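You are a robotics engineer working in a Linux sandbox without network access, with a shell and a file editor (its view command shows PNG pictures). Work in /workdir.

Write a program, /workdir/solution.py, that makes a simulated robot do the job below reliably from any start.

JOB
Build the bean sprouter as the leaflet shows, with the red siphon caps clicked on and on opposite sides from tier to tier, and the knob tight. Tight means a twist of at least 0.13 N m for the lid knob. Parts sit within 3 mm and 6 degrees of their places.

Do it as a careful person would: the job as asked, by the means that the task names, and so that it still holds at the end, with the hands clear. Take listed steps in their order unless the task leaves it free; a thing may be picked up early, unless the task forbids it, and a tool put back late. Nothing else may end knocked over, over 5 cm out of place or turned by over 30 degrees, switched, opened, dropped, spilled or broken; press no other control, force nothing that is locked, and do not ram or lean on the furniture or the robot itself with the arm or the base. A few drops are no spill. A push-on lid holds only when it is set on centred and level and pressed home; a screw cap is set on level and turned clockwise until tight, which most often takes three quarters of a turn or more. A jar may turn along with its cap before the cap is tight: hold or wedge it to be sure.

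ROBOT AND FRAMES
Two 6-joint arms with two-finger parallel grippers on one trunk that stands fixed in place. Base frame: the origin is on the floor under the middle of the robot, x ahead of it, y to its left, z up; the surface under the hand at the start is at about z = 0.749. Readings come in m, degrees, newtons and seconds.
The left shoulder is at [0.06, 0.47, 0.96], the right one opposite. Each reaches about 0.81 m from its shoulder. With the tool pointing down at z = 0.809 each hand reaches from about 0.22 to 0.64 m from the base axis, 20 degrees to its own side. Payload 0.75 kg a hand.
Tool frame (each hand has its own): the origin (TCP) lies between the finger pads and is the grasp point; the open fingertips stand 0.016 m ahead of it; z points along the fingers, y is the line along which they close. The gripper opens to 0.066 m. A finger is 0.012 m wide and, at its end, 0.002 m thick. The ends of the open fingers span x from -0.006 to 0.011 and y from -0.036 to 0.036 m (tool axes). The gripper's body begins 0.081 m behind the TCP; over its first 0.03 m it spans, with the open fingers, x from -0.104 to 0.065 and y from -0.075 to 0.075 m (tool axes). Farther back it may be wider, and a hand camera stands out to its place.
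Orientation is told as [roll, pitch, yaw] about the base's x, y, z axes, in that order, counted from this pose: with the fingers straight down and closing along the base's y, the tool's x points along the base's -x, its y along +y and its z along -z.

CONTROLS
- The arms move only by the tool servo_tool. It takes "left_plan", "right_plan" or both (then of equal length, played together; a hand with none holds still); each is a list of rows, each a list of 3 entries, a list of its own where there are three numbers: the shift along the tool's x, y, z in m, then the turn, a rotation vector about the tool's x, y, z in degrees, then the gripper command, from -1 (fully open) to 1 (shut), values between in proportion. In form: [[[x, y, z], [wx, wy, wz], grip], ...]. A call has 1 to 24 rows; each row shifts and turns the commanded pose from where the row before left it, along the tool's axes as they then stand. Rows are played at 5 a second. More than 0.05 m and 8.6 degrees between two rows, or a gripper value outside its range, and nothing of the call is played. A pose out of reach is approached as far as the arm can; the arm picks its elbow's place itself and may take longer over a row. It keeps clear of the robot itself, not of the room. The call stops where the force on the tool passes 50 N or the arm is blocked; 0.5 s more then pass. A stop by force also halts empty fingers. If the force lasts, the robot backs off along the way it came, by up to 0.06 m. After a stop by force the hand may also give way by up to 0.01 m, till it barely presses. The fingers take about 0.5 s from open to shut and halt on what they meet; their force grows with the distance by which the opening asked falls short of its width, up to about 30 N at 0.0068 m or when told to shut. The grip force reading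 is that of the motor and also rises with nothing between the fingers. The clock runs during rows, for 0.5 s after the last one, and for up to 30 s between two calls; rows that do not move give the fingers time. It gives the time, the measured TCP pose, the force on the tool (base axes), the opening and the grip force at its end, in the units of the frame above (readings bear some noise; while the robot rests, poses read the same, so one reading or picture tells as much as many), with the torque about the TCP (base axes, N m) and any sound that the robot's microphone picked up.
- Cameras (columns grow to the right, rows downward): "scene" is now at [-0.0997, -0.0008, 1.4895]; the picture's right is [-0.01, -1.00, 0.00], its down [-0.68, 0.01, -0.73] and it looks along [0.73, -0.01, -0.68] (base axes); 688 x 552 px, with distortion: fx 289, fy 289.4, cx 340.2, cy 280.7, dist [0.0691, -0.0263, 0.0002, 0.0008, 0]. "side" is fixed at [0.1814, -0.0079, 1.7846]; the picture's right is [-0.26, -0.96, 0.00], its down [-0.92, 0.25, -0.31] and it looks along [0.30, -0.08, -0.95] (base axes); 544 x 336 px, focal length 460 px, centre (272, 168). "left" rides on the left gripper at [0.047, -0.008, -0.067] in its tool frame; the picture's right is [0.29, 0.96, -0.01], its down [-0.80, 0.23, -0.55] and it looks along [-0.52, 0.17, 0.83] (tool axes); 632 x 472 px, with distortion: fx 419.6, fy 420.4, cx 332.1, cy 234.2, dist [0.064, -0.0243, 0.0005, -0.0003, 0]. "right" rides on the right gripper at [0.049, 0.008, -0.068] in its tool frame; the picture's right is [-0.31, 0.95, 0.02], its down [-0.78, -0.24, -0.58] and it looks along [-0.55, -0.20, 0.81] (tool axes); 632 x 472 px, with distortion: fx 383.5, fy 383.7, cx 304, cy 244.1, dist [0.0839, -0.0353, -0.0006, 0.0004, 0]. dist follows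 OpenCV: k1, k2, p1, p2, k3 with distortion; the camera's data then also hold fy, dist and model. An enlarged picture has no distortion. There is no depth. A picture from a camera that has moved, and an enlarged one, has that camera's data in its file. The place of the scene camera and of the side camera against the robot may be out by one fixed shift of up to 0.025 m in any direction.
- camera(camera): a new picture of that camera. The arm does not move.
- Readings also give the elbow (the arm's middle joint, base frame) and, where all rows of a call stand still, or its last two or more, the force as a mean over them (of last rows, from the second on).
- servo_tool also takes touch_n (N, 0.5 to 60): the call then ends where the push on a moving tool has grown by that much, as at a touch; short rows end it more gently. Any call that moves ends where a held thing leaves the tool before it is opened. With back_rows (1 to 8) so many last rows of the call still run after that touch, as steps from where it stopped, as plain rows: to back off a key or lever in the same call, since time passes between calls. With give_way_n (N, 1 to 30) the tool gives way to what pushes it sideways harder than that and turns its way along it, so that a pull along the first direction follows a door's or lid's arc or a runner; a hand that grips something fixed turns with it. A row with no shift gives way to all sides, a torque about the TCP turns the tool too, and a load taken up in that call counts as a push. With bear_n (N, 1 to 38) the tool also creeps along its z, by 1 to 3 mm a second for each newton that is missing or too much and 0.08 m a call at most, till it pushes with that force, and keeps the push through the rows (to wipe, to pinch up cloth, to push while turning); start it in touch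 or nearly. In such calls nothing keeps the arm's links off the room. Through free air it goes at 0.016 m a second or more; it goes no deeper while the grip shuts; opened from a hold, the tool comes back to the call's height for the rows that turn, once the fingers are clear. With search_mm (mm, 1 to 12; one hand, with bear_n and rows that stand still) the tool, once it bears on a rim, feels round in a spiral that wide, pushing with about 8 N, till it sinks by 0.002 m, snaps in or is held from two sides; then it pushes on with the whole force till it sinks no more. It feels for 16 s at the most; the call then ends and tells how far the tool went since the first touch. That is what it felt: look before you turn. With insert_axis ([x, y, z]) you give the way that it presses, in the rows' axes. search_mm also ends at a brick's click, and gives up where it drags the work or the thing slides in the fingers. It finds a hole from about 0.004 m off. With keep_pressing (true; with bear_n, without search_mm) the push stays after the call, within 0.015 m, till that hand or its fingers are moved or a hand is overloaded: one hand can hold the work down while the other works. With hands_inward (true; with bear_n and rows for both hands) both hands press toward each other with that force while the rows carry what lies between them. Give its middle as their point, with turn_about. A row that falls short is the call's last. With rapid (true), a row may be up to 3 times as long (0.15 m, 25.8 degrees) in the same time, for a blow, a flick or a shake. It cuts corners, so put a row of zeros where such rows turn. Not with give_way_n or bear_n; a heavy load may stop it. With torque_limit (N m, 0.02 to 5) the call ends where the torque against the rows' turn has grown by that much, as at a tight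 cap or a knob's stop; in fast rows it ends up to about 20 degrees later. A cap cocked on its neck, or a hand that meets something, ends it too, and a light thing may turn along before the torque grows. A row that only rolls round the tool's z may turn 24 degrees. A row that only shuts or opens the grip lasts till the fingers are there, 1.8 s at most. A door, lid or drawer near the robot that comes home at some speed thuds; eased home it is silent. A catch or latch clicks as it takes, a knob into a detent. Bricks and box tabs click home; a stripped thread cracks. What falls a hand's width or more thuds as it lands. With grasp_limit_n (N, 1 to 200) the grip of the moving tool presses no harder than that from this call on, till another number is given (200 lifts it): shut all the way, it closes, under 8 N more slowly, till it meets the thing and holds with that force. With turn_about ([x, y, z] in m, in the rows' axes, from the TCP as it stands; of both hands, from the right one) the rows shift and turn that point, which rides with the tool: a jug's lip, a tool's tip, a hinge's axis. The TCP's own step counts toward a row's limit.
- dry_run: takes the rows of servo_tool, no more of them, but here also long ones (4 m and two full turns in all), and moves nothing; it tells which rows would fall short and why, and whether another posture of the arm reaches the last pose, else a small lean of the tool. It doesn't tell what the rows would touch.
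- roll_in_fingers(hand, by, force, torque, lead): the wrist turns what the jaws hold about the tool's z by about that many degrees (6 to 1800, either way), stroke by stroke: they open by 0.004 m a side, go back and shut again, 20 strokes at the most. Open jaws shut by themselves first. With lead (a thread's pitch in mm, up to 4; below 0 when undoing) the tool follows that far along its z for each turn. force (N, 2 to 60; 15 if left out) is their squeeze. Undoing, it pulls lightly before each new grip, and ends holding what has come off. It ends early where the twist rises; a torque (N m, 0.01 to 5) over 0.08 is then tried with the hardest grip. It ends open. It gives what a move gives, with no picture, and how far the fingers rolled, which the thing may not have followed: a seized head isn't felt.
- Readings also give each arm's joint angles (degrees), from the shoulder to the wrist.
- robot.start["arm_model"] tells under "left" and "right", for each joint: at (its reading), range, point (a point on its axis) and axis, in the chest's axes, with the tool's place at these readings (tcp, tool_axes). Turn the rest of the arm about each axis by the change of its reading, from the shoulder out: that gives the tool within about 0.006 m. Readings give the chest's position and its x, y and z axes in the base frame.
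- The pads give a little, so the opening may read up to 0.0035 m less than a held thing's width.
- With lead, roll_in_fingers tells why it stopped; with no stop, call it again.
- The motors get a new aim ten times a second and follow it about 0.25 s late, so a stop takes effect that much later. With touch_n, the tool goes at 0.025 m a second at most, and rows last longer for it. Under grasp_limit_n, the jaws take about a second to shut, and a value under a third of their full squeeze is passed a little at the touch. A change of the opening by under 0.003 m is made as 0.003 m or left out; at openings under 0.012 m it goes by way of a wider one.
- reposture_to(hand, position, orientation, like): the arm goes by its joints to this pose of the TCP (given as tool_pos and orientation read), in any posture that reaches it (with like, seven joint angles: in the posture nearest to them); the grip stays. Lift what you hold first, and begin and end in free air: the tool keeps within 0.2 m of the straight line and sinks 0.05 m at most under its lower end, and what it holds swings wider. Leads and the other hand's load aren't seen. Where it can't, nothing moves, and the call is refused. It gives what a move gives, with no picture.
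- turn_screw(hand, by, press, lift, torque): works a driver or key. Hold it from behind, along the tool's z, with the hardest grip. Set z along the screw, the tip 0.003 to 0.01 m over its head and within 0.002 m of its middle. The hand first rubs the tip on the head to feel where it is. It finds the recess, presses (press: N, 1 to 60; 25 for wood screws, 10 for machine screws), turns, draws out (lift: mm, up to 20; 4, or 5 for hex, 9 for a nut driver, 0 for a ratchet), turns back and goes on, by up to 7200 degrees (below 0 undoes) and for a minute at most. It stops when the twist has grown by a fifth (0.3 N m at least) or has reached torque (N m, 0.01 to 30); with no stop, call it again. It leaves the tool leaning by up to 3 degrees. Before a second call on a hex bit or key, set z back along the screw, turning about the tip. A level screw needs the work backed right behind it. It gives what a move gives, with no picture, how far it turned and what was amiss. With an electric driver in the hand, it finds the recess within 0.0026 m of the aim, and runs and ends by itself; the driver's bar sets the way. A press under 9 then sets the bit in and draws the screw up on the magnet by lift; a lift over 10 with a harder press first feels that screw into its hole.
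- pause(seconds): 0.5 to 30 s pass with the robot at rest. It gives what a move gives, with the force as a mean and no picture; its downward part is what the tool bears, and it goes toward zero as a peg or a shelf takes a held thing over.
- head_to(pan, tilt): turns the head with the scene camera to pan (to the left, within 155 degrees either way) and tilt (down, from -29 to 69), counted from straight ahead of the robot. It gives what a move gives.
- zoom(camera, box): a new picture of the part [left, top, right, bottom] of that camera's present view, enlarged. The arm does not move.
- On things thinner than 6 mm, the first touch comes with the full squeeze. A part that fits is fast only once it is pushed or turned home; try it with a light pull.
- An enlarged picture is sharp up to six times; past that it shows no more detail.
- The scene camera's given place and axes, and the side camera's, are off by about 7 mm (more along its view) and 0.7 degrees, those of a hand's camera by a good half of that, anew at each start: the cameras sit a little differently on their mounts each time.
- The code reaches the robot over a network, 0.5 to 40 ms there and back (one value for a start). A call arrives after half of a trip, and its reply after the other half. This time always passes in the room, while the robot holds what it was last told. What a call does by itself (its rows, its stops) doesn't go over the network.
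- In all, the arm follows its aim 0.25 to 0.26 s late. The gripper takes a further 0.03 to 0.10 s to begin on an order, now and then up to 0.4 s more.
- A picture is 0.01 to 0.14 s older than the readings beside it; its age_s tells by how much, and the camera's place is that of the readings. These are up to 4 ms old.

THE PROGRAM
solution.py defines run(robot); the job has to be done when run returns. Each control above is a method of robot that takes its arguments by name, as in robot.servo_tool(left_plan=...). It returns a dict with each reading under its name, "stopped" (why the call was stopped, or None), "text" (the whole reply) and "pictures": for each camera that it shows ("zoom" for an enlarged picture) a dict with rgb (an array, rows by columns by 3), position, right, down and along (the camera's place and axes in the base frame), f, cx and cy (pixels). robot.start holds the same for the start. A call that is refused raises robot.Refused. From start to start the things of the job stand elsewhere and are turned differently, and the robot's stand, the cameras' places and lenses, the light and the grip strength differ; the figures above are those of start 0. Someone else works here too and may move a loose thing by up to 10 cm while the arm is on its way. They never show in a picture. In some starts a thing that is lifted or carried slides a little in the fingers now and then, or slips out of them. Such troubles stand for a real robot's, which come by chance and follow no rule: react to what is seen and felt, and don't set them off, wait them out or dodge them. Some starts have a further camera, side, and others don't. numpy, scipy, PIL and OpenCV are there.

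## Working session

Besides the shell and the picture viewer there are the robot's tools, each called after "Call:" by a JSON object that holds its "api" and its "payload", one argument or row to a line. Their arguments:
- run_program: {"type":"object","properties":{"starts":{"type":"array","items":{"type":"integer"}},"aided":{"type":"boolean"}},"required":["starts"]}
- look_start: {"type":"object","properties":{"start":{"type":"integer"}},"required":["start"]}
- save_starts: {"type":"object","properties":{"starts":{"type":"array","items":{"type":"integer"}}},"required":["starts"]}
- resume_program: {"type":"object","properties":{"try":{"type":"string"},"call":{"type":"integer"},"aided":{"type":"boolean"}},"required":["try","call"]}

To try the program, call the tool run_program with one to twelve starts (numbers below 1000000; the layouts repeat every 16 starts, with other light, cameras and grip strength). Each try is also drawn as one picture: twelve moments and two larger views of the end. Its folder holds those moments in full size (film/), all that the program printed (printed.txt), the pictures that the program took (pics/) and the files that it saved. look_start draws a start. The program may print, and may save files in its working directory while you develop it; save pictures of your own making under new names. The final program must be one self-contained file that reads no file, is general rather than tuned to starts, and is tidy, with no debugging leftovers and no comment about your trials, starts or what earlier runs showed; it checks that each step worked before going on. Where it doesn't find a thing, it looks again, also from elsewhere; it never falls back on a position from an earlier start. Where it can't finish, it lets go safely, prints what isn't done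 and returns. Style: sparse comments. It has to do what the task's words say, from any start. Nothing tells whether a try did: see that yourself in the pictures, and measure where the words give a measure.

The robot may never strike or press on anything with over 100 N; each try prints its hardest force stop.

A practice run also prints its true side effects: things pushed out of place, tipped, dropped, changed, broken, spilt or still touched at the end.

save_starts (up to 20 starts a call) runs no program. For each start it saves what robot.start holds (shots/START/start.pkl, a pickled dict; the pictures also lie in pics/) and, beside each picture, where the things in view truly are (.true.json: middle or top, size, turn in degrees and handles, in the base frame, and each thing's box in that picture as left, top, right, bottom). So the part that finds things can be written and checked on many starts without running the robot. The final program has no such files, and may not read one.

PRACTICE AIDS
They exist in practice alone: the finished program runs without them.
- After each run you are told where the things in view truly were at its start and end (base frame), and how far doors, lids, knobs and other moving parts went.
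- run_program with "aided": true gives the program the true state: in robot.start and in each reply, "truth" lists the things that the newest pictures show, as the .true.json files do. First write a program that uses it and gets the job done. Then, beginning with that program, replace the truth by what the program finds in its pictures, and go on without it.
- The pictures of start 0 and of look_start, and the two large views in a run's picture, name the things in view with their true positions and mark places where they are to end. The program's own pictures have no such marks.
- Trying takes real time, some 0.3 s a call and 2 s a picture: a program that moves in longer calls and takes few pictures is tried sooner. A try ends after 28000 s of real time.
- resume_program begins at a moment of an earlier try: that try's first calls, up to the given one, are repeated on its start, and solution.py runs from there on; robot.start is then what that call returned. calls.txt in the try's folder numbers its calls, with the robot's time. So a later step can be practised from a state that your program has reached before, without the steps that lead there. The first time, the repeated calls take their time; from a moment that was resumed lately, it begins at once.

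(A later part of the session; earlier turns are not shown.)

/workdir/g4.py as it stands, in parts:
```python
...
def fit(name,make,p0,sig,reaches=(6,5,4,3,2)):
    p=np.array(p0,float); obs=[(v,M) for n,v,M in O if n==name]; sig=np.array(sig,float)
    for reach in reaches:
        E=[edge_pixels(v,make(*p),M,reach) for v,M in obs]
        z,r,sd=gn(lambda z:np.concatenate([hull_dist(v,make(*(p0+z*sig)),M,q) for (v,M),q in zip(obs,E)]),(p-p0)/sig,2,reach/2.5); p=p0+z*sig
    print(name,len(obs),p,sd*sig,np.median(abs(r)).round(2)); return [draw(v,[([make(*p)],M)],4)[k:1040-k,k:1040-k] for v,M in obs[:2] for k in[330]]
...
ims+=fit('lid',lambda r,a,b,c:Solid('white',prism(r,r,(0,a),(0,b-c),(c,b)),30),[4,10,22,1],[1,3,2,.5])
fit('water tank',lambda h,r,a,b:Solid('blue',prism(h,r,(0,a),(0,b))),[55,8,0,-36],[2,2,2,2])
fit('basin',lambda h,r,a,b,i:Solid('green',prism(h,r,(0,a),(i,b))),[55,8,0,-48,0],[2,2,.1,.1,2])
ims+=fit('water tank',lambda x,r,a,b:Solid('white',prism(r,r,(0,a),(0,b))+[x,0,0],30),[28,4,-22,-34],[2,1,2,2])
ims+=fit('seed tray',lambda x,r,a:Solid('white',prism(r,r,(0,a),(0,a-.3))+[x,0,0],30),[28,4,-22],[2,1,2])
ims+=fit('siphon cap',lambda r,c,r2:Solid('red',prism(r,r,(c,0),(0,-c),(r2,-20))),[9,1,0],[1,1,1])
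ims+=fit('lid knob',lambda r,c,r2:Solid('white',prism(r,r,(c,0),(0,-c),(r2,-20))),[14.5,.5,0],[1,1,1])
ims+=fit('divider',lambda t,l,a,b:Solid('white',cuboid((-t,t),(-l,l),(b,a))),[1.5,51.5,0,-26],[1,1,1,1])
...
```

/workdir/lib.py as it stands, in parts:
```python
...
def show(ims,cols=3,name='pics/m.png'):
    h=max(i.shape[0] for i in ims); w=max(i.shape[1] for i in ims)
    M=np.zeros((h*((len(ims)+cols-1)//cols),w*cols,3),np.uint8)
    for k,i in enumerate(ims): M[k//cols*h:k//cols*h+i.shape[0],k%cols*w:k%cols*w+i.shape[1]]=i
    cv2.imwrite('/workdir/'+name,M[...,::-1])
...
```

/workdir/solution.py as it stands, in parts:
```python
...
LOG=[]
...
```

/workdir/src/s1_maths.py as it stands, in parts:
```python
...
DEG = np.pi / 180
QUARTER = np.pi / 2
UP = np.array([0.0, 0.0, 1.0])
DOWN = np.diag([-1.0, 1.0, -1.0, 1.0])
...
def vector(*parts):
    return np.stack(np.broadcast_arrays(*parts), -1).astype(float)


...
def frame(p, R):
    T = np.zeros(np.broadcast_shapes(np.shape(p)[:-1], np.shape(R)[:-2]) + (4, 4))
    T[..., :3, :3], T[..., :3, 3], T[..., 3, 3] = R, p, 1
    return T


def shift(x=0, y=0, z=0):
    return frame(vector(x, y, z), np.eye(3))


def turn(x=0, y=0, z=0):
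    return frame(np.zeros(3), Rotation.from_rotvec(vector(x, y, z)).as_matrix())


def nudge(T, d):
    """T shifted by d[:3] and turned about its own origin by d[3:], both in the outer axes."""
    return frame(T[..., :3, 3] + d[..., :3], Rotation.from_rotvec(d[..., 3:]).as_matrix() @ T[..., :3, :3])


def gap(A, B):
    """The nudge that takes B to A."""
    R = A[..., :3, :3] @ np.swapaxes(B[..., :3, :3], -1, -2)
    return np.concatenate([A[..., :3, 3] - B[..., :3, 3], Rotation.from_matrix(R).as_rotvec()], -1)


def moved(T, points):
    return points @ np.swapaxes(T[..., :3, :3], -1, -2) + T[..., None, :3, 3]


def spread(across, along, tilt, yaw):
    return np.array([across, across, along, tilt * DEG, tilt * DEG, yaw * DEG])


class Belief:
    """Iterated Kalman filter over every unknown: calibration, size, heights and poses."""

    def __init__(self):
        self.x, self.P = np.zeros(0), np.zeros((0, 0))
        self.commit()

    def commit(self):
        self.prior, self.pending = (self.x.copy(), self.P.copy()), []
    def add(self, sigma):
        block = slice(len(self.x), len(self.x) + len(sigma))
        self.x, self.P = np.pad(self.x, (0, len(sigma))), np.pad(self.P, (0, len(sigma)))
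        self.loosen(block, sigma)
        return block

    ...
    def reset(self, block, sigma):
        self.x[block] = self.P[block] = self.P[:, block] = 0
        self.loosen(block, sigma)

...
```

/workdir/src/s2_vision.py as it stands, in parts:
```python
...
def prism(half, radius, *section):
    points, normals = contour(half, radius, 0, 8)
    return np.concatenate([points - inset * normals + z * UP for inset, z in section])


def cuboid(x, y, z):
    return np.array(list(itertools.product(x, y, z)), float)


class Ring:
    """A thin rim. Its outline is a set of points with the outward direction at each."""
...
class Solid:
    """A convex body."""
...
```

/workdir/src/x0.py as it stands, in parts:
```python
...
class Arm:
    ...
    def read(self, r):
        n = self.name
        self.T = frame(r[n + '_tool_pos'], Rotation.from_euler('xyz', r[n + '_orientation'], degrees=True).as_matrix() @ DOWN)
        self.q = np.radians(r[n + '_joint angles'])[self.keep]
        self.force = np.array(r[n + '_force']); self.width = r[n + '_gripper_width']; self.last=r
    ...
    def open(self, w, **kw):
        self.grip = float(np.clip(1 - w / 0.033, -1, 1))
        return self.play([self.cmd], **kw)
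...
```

View /workdir/pics/m.png

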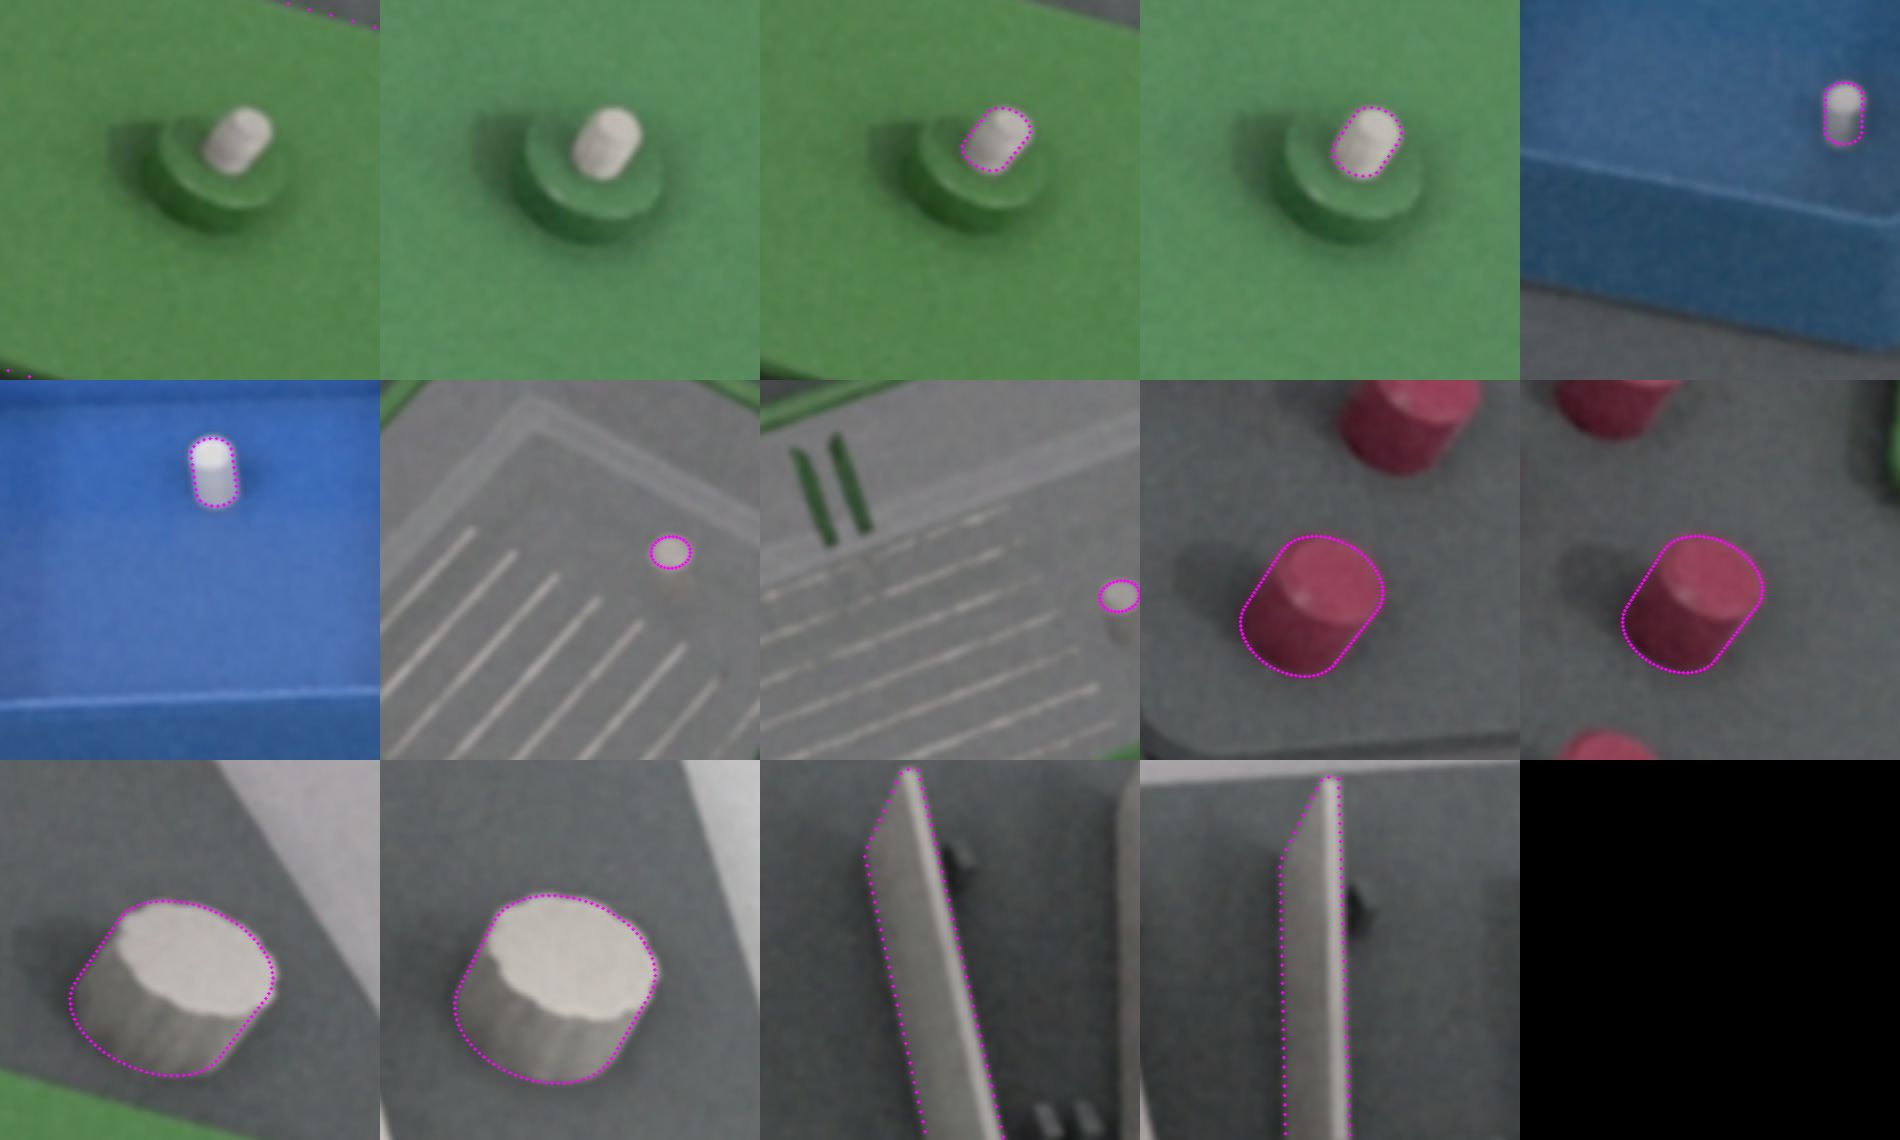

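```bash
cd /workdir && head -9 g4.py > g5.py && cat >> g5.py <<'E'
fit('basin',lambda h,r,a,b,i:Solid('green',prism(h,r,(0,a),(i,b))),[55,8,0,-42,0],[2,2,2,4,.01])
E
python3 g5.py
cat > src/s3_parts.py <<'E'


# ---------------------------------------------------------------- the parts, at nominal size

class Kind:
    """A sort of part. Its origin is the middle of its top (of the plate, for the lid)."""

    def __init__(self, name, count, period, body, *shapes):
        self.name, self.count, self.period, self.body, self.shapes = name, count, period * DEG, body, shapes
        self.half, self.height = body.max(0)[:2], -body[:, 2].min()
        self.big = self.half.min() > 50


def plain(name, count, period, tint, body):
    return Kind(name, count, period, body, Solid(tint, body))


def vessel(depth):
    return prism(55, 8, (0, 0), (0, -depth), (5, -depth - 6))


TIER = 36
SLOT = -11
SPOUT = np.array([28.0, 0.0, -23.0])
STUD = prism(4, 4, (0, 11), (0, 20), (1, 21))
BASIN = plain('basin', 1, 90, 'green', vessel(42))
TANK = Kind('water tank', 1, 90, vessel(TIER), Solid('blue', prism(55, 8, (0, 0), (0, -35.6))))
TRAY = Kind('seed tray', 3, 90, vessel(TIER), Ring('green', 55, 8, (0, 0), (3, 0), (0, -3), (3, -3)))
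LID = Kind('lid', 1, 90, vessel(4), Solid('green', prism(54.8, 7.6, (0, 0), (0, -2.8))), Solid('white', STUD, 30))
CAP = plain('siphon cap', 4, 1, 'red', prism(9, 9, (1.6, 0), (0, -1.6), (0.2, -20)))
KNOB = plain('lid knob', 1, 1, 'white', prism(14.8, 14.8, (0.8, 0), (0, -0.8), (0, -20)))
DIVIDER = plain('divider', 3, 180, 'white', cuboid((-1.5, 1.5), (-51.2, 51.2), (-26, 0)))
KINDS = (TANK, BASIN, LID, TRAY, CAP, KNOB, DIVIDER)


class Trouble(Exception):
    pass


class Spot:
    """A place on a level surface, whose height is entry `level` of the filter."""

    def __init__(self, level, x, y):
        self.level, self.x, self.y = level, x, y

    def pose(self, x):
        return shift(self.x, self.y, x[..., self.level])


class Thing:
    """A part, at `rest` on its `base`: a spot, another part or a hand."""

    def __init__(self, belief, kind):
        self.belief, self.kind = belief, kind
        self.block = belief.add(np.ones(6))
        self.base = self.rest = None
        self.votes = np.zeros(4)

    def put(self, base, rest, sigma):
        self.base, self.rest = base, rest
        self.belief.reset(self.block, sigma)

    def hand_to(self, base, sigma):
        x = self.belief.x
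        self.put(base, scaled(inv(base.pose(x)) @ self.pose(), 1 / x[SIZE]), sigma)

    def loosen(self, sigma):
        self.belief.loosen(self.block, sigma)

    def local(self, x=None):
        x = self.belief.x if x is None else x
        return scaled(nudge(self.rest, x[..., self.block]), x[..., SIZE])

    def pose(self, x=None):
        x = self.belief.x if x is None else x
        return self.base.pose(x) @ self.local(x)

    def key(self):
        """The turn that brings x to the spout's side."""
        return turn(z=QUARTER * self.votes.argmax())

    def hull(self):
        return moved(self.pose(), self.kind.body * self.belief.x[SIZE])
E
python3 - <<'E'
s=open('/workdir/src/s1_maths.py').read()
s=s.replace('''def spread(''','''def scaled(T, factor):
    return frame(T[..., :3, 3] * np.asarray(factor)[..., None], T[..., :3, :3])


def spread(''')
s=s.replace('''class Belief:''','''SIZE, TABLE, LEFT_BOARD, RIGHT_BOARD = range(4)


class Belief:''').replace('''        self.x, self.P = np.zeros(0), np.zeros((0, 0))
''','''        self.x, self.P = np.array([1.0, 749, 770, 770]), np.diag([0.045, 1, 1, 1]) ** 2
        self.P[TABLE:, TABLE:] += 8 ** 2
''')
open('/workdir/src/s1_maths.py','w').write(s)
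E
cat > src/s4_arm.py <<'E'


# ---------------------------------------------------------------- the arms

UPPER_ARM, FOREARM, HAND = (59.6, 0, 300), 300, 199.7
JOINT_RANGE = DEG * np.array([[-175, -104, 2, -175, -105, -175], [175, 70, 178, 175, 126, 175]])
FINGER = np.r_[cuboid((-1.1, 8.75), (-0.1, 1.85), [15]), cuboid((-17, 17.7), (4.3, 21.8), [-30])]
FINGER_ROOT = np.r_[FINGER[4:], cuboid((-22, 30), (3, 26), (-45, -81))]
PALM = [cuboid((-35, 35), (-75, 75), (-81, -115)), cuboid((-104, 65), (-25, 25), (-81, -140)),
        cuboid((38, 66), (-28, 28), (-62, -85)), cuboid((-32, 32), (-32, 32), (-115, -230))]


def both_fingers(points, width):
    return [(points + [0, width / 2, 0]) * [1, side, 1] for side in (1, -1)]


def links(q):
    """Elbow, wrist and tool poses from the shoulder."""
    q = np.moveaxis(q, -1, 0)
    elbow = turn(z=q[0]) @ turn(y=q[1]) @ shift(*UPPER_ARM)
    wrist = elbow @ turn(y=q[2]) @ shift(z=FOREARM) @ turn(z=q[3])
    return elbow, wrist, wrist @ turn(y=q[4]) @ turn(z=q[5]) @ shift(z=HAND)


def angles(T):
    """Joint angles for a tool pose from the shoulder, and how far the wrist has to reach."""
    x, y, z = np.moveaxis(T[..., :3, 3] - HAND * T[..., :3, 2], -1, 0)
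    reach, upper = np.sqrt(x * x + y * y + z * z), norm(UPPER_ARM)
    d, pan, lean = np.clip(reach, 100, 600), np.arctan2(y, x), np.arctan2(np.hypot(x, y), z)
    lift = lean - np.arccos((upper ** 2 + d * d - FOREARM ** 2) / (2 * upper * d)) - np.arcsin(UPPER_ARM[0] / upper)
    slope = lean + np.arccos((FOREARM ** 2 + d * d - upper ** 2) / (2 * FOREARM * d))
    W = np.moveaxis(turn(y=-slope) @ turn(z=-pan) @ T, (-2, -1), (0, 1))
    return vector(pan, lift, slope - lift, np.arctan2(W[1, 2], W[0, 2]), np.arccos(np.clip(W[2, 2], -1, 1)),
                  np.arctan2(W[2, 1], -W[2, 0])), reach


def loads(q):
    """Gravity's lever at each joint, in m."""
    elbow, wrist, tool = links(q)
    outward = vector(np.cos(q[..., 0]), np.sin(q[..., 0]), 0)
    hand = 90 * tool[..., :3, 2]
    e, w, h = [np.sum(p * outward, -1) for p in (elbow[..., :3, 3], wrist[..., :3, 3], hand)]
    roll, pitch = [np.sum(np.cross(UP, hand) * wrist[..., :3, axis], -1) for axis in (2, 1)]
    return vector(0, 0.42 * e + 0.58 * w + 0.3 * h, w - e + 0.5 * h, roll, pitch, 0) / 1000
E
cat > k3.py <<'E'
exec(open('lib.py').read())
for st in(6,12):
    L=pickle.load(open(f'runs/005_start{st}/log.pkl','rb')); e=[]
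    for l in L:
        for h,(T,q,w) in l['arms'].items():
            sg=1 if h=='right' else -1
            a,_=angles(shift(-60,470*sg,-960)@scaled(T,1000)); e.append((a*[sg,1,1,sg,1,sg]-q)/DEG)
    print(np.mean(e,0),np.std(e,0))
E
python3 k3.py
```

```text
basin 11 [ 54.77   7.54  -0.08 -43.64   0.  ] [0.06 0.28 0.1  0.12 0.01] 0.24
[ 0.01 -0.03  0.   -0.02 -0.01  0.06] [0.03 0.05 0.05 0.03 0.06 0.05]
[ 0.01 -0.02  0.06 -0.02 -0.02  0.07] [0.04 0.04 0.07 0.05 0.04 0.06]
```

```bash
cd /workdir && cat > src/e6.py <<'E'
import pickle
def run(robot):
    S={'left':shift(60,470,960),'right':shift(60,-470,960)}
    def rq(r,h): return angles(inv(S[h])@frame(1000*np.array(r[h+'_tool_pos']),Rotation.from_euler('xyz',r[h+'_orientation'],degrees=True).as_matrix())@DOWN)[0]
    aim={h:rq(robot.start,h) for h in S}; LOG=[]
    def go(goal,n=1):
        plans={}
        for h in S:
            T=links(np.linspace(aim[h],goal[h],n+1))[2]; D=gap(inv(T[:-1])@T[1:],np.eye(4))
            plans[h+'_plan']=[[(d[:3]/1000).tolist(),(d[3:]/DEG).tolist(),-1] for d in D]; aim[h]=goal[h]
        r=robot.servo_tool(**plans); LOG.append({h:(aim[h],rq(r,h),r[h+'_force'],r[h+'_torque']) for h in S})
    q0={'left':angles(inv(S['left'])@shift(370,110,900)@DOWN)[0],'right':angles(inv(S['right'])@shift(350,-110,940)@DOWN)[0]}
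    go(q0,20)
    tri=lambda t:np.abs((t+.75)%1*4-2)-1
    for k in range(130):
        d=DEG*np.array([1,2.2,1.5,1,1.2,1.2])*tri(k/np.array([38,60,46,26,34,22.]))
        go({h:q0[h]+d for h in S})
    pickle.dump(LOG,open('log.pkl','wb'))
E
cat src/s1_maths.py src/s2_vision.py src/s4_arm.py src/e6.py > solution.py
```

```text
(no output)
```

Call:
{"api": "run_program", "payload": {
  "starts": [0,6,12,17],
  "aided": true
}}

```text
start 0: the program ran to its end; ended at 100 s after 131 calls; force stops 0; side effects: none; picture: runs/011_start0/film.png
truly, at the start (base frame, m): sprouter basin middle [0.501, -0.119, 0.772], turned 106.0 degrees; seed tray middle [0.527, 0.276, 0.788], turned 31.0 degrees; seed divider middle [0.575, -0.252, 0.781], turned 95.0 degrees; seed tray middle [0.521, 0.121, 0.788], turned 91.0 degrees; seed divider middle [0.572, -0.319, 0.781], turned 103.0 degrees; seed tray middle [0.392, 0.121, 0.788], turned 176.0 degrees; seed divider middle [0.594, -0.377, 0.781], turned -128.0 degrees; water tank middle [0.445, -0.449, 0.789], turned -90.0 degrees; sprouter lid middle [0.371, 0.252, 0.783], turned -100.0 degrees; siphon cap middle [0.363, -0.284, 0.778], turned 17.0 degrees; siphon cap middle [0.392, -0.323, 0.778], turned -41.0 degrees; siphon cap middle [0.425, -0.274, 0.778], turned -115.0 degrees; siphon cap middle [0.437, -0.325, 0.778], turned 171.0 degrees; lid knob middle [0.562, -0.429, 0.778], turned 116.0 degrees; fittings board middle [0.507, -0.362, 0.763], turned -77.0 degrees; seed tray board middle [0.455, 0.195, 0.758], turned -96.0 degrees
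truly, at the end (base frame, m): sprouter basin middle [0.501, -0.119, 0.772], turned 106.0 degrees; seed tray middle [0.527, 0.276, 0.788], turned 31.0 degrees; seed divider middle [0.575, -0.252, 0.781], turned 95.0 degrees; seed tray middle [0.521, 0.121, 0.788], turned 91.0 degrees; seed divider middle [0.572, -0.319, 0.781], turned 103.0 degrees; seed tray middle [0.392, 0.121, 0.788], turned 176.0 degrees; seed divider middle [0.594, -0.377, 0.781], turned -128.0 degrees; water tank middle [0.445, -0.449, 0.789], turned -90.0 degrees; sprouter lid middle [0.371, 0.252, 0.783], turned -100.0 degrees; siphon cap middle [0.363, -0.284, 0.778], turned 17.0 degrees; siphon cap middle [0.392, -0.323, 0.778], turned -41.0 degrees; siphon cap middle [0.425, -0.274, 0.778], turned -115.0 degrees; siphon cap middle [0.437, -0.325, 0.778], turned 171.0 degrees; lid knob middle [0.562, -0.429, 0.778], turned 116.0 degrees; seed tray board middle [0.455, 0.195, 0.758], turned -96.0 degrees; kitchen scale tare button middle [0.326, 0.412, 0.768], slid to -0.0 (shut 0.0, open 0.002)
truly, parts that move: kitchen scale tare button slides from 0 (shut) to 2 (open) mm: -0 at the start, -0 to -0 on the way, -0 at the end

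start 6: the program ran to its end; ended at 99 s after 131 calls; force stops 0; side effects: none; picture: runs/011_start6/film.png
truly, at the start (base frame, m): sprouter basin middle [0.547, 0.002, 0.779], turned 120.0 degrees; seed tray middle [0.309, 0.288, 0.796], turned 8.0 degrees; seed divider middle [0.546, -0.132, 0.789], turned -88.0 degrees; seed tray middle [0.303, 0.422, 0.796], turned -86.0 degrees; seed divider middle [0.559, -0.2, 0.789], turned -109.0 degrees; seed tray middle [0.408, -0.298, 0.797], turned -159.0 degrees; seed divider middle [0.554, -0.259, 0.789], turned -116.0 degrees; water tank middle [0.474, 0.45, 0.796], turned -90.0 degrees; sprouter lid middle [0.484, 0.286, 0.79], turned 28.0 degrees; siphon cap middle [0.364, -0.142, 0.786], turned -44.0 degrees; siphon cap middle [0.343, -0.2, 0.786], turned -141.0 degrees; siphon cap middle [0.403, -0.143, 0.786], turned 12.0 degrees; siphon cap middle [0.404, -0.184, 0.786], turned 83.0 degrees; lid knob middle [0.568, -0.326, 0.786], turned 157.0 degrees; seed tray board middle [0.408, 0.357, 0.765], turned -85.0 degrees; fittings board middle [0.478, -0.245, 0.77], turned -76.0 degrees
truly, at the end (base frame, m): sprouter basin middle [0.547, 0.002, 0.779], turned 120.0 degrees; seed tray middle [0.309, 0.288, 0.796], turned 8.0 degrees; seed divider middle [0.546, -0.132, 0.789], turned -88.0 degrees; seed tray middle [0.303, 0.422, 0.796], turned -86.0 degrees; seed divider middle [0.559, -0.2, 0.789], turned -109.0 degrees; seed tray middle [0.408, -0.298, 0.797], turned -159.0 degrees; seed divider middle [0.554, -0.259, 0.789], turned -116.0 degrees; water tank middle [0.474, 0.45, 0.796], turned -90.0 degrees; sprouter lid middle [0.484, 0.286, 0.79], turned 28.0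 degrees; siphon cap middle [0.364, -0.142, 0.786], turned -44.0 degrees; siphon cap middle [0.343, -0.2, 0.786], turned -141.0 degrees; siphon cap middle [0.403, -0.143, 0.786], turned 12.0 degrees; siphon cap middle [0.404, -0.184, 0.786], turned 83.0 degrees; lid knob middle [0.568, -0.326, 0.786], turned 157.0 degrees; fittings board middle [0.478, -0.245, 0.77], turned -76.0 degrees; seed tray board middle [0.408, 0.357, 0.765], turned -85.0 degrees

start 12: the program ran to its end; ended at 99 s after 131 calls; force stops 0; side effects: none; picture: runs/011_start12/film.png
truly, at the start (base frame, m): sprouter basin middle [0.434, 0.033, 0.773], turned 30.0 degrees; seed tray middle [0.316, -0.364, 0.791], turned -82.0 degrees; seed divider middle [0.437, -0.237, 0.783], turned -58.0 degrees; seed tray middle [0.386, 0.322, 0.793], turned -171.0 degrees; seed divider middle [0.429, -0.288, 0.783], turned 123.0 degrees; seed tray middle [0.54, 0.355, 0.793], turned 81.0 degrees; seed divider middle [0.432, -0.349, 0.783], turned 90.0 degrees; water tank middle [0.53, 0.204, 0.793], turned -72.0 degrees; sprouter lid middle [0.401, 0.192, 0.788], turned 102.0 degrees; siphon cap middle [0.237, -0.228, 0.78], turned -32.0 degrees; siphon cap middle [0.258, -0.267, 0.78], turned 123.0 degrees; siphon cap middle [0.31, -0.229, 0.78], turned 138.0 degrees; siphon cap middle [0.356, -0.255, 0.78], turned -36.0 degrees; lid knob middle [0.433, -0.404, 0.78], turned -10.0 degrees; fittings board middle [0.378, -0.317, 0.764], turned -85.0 degrees; seed tray board middle [0.465, 0.269, 0.761], turned -87.0 degrees
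truly, at the end (base frame, m): sprouter basin middle [0.434, 0.033, 0.773], turned 30.0 degrees; seed tray middle [0.316, -0.364, 0.791], turned -82.0 degrees; seed divider middle [0.437, -0.237, 0.783], turned -58.0 degrees; seed tray middle [0.386, 0.322, 0.793], turned -171.0 degrees; seed divider middle [0.429, -0.288, 0.783], turned 123.0 degrees; seed tray middle [0.54, 0.355, 0.793], turned 81.0 degrees; seed divider middle [0.432, -0.349, 0.783], turned 90.0 degrees; water tank middle [0.53, 0.204, 0.793], turned -72.0 degrees; sprouter lid middle [0.401, 0.192, 0.788], turned 102.0 degrees; siphon cap middle [0.237, -0.228, 0.78], turned -32.0 degrees; siphon cap middle [0.258, -0.267, 0.78], turned 123.0 degrees; siphon cap middle [0.31, -0.229, 0.78], turned 138.0 degrees; siphon cap middle [0.356, -0.255, 0.78], turned -36.0 degrees; lid knob middle [0.433, -0.404, 0.78], turned -10.0 degrees; seed tray board middle [0.465, 0.269, 0.761], turned -87.0 degrees; fittings board middle [0.378, -0.317, 0.764], turned -85.0 degrees

start 17: the program ran to its end; ended at 102 s after 131 calls; force stops 0; side effects: none; picture: runs/011_start17/film.png
truly, at the start (base frame, m): sprouter basin middle [0.448, -0.24, 0.77], turned 1.0 degrees; seed tray middle [0.418, 0.076, 0.789], turned -33.0 degrees; seed divider middle [0.512, -0.352, 0.779], turned -94.0 degrees; seed tray middle [0.43, 0.224, 0.789], turned -61.0 degrees; seed divider middle [0.527, -0.397, 0.779], turned 76.0 degrees; seed tray middle [0.596, 0.183, 0.789], turned -34.0 degrees; seed divider middle [0.509, -0.449, 0.779], turned 77.0 degrees; water tank middle [0.583, 0.03, 0.789], turned -104.0 degrees; sprouter lid middle [0.418, -0.5, 0.782], turned 159.0 degrees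; siphon cap middle [0.324, -0.363, 0.777], turned -21.0 degrees; siphon cap middle [0.363, -0.391, 0.777], turned 33.0 degrees; siphon cap middle [0.387, -0.356, 0.777], turned 151.0 degrees; siphon cap middle [0.411, -0.393, 0.777], turned -73.0 degrees; lid knob middle [0.496, -0.532, 0.777], turned -26.0 degrees; fittings board middle [0.458, -0.45, 0.762], turned -84.0 degrees; seed tray board middle [0.511, 0.134, 0.759], turned -98.0 degrees
truly, at the end (base frame, m): sprouter basin middle [0.448, -0.24, 0.77], turned 1.0 degrees; seed tray middle [0.418, 0.076, 0.789], turned -33.0 degrees; seed divider middle [0.512, -0.352, 0.779], turned -94.0 degrees; seed tray middle [0.43, 0.224, 0.789], turned -61.0 degrees; seed divider middle [0.527, -0.397, 0.779], turned 76.0 degrees; seed tray middle [0.596, 0.183, 0.789], turned -34.0 degrees; seed divider middle [0.509, -0.449, 0.779], turned 77.0 degrees; water tank middle [0.583, 0.03, 0.789], turned -104.0 degrees; sprouter lid middle [0.418, -0.5, 0.782], turned 159.0 degrees; siphon cap middle [0.324, -0.363, 0.777], turned -21.0 degrees; siphon cap middle [0.363, -0.391, 0.777], turned 33.0 degrees; siphon cap middle [0.387, -0.356, 0.777], turned 151.0 degrees; siphon cap middle [0.411, -0.393, 0.777], turned -73.0 degrees; lid knob middle [0.496, -0.532, 0.777], turned -26.0 degrees; seed tray board middle [0.511, 0.134, 0.759], turned -98.0 degrees; kitchen scale tare button middle [0.437, 0.459, 0.767], slid to -0.0 (shut 0.0, open 0.002)
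truly, parts that move: kitchen scale tare button slides from 0 (shut) to 2 (open) mm: -0 at the start, -0 to -0 on the way, -0 at the end
```

```bash
cd /workdir && cat >> lib.py <<'E'
def plot(curves,w=300,h=220,title='',xr=None,yr=None):
    im=np.full((h,w,3),255,np.uint8); A=np.concatenate([np.c_[x,y] for x,y in curves]); lo,hi=A.min(0)-1e-6,A.max(0)+1e-6
    if xr: lo[0],hi[0]=xr
    if yr: lo[1],hi[1]=yr
    for (x,y),c in zip(curves,itertools.cycle([(220,0,0),(0,150,0),(0,0,220),(200,150,0),(0,170,170),(170,0,170)])):
        p=np.int32((np.c_[x,y]-lo)/(hi-lo)*[w-10,-(h-24)]+[5,h-5]); cv2.polylines(im,[p],False,c,1,cv2.LINE_AA)
        for a in p: cv2.circle(im,tuple(a.tolist()),1,c,-1)
    cv2.putText(im,f'{title} x{lo[0]:.1f}..{hi[0]:.1f} y{lo[1]:.2f}..{hi[1]:.2f}',(2,12),0,.4,(0,0,0)); cv2.rectangle(im,(0,0),(w-1,h-1),(150,150,150)); return im
E
cat > k4.py <<'E'
exec(open('lib.py').read())
ims=[]
for st in(0,6,12,17):
    L=pickle.load(open(f'runs/011_start{st}/log.pkl','rb'))
    for h in('left','right'):
        a,q,F,M=[np.array([l[h][i] for l in L]) for i in range(4)]
        J=np.stack([gap(links(q+1e-6*e)[2],links(q)[2])*1e6 for e in np.eye(6)],1)*[1e-3,1e-3,1e-3,1,1,1]
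        tau=np.einsum('njk,nk->nj',J,np.c_[F,M])
        k=[np.polyfit((a-q)[:,j],-tau[:,j],1) for j in range(6)]
        print(st,h,np.array(k)[:,0],np.array([np.std(np.polyval(k[j],(a-q)[:,j])+tau[:,j]) for j in range(6)]),np.ptp(tau,axis=0))
        if st!=17: ims+=[plot([((a[:,j]-a[0,j])/DEG,(q[:,j]-a[0,j])/DEG)],title=f'{st}{h[0]} q{j+1}') for j in range(6)]
show(ims,6)
E
python3 k4.py
```

```text
0 left [ 17.34  -2.22 206.04   5.84  78.21   1.93] [0.25 0.64 0.96 0.1  0.98 0.02] [1.47 3.12 5.17 0.53 3.28 0.12]
0 right [ 22.77   4.25 197.68   4.97  86.35   1.58] [0.24 0.63 0.95 0.1  0.92 0.02] [1.13 2.83 5.02 0.53 3.21 0.12]
6 left [ 38.44   8.84 205.8    5.32  69.32   1.07] [0.25 0.7  0.87 0.11 0.99 0.02] [1.78 3.69 5.28 0.69 3.5  0.12]
6 right [ 32.83  12.08 158.55   3.31  71.44   1.27] [0.23 0.66 0.92 0.1  0.84 0.02] [1.3  2.98 5.24 0.52 3.27 0.11]
12 left [ 40.8    0.44 213.32   8.34  45.53   1.58] [0.27 0.59 0.79 0.11 1.04 0.02] [1.43 2.91 4.79 0.47 3.35 0.11]
12 right [ 31.65   8.33 202.08   1.26  78.37   1.96] [0.24 0.6  0.88 0.1  0.91 0.02] [1.25 2.91 5.09 0.5  3.26 0.11]
17 left [ 32.95   7.23 171.15   8.64  10.49   1.18] [0.26 0.53 0.94 0.1  0.92 0.03] [1.43 2.88 4.54 0.5  2.97 0.12]
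17 right [ 34.09   4.18 188.12   2.95  79.16   2.08] [0.23 0.7  0.88 0.11 0.95 0.02] [1.34 3.03 5.22 0.66 3.41 0.14]
```

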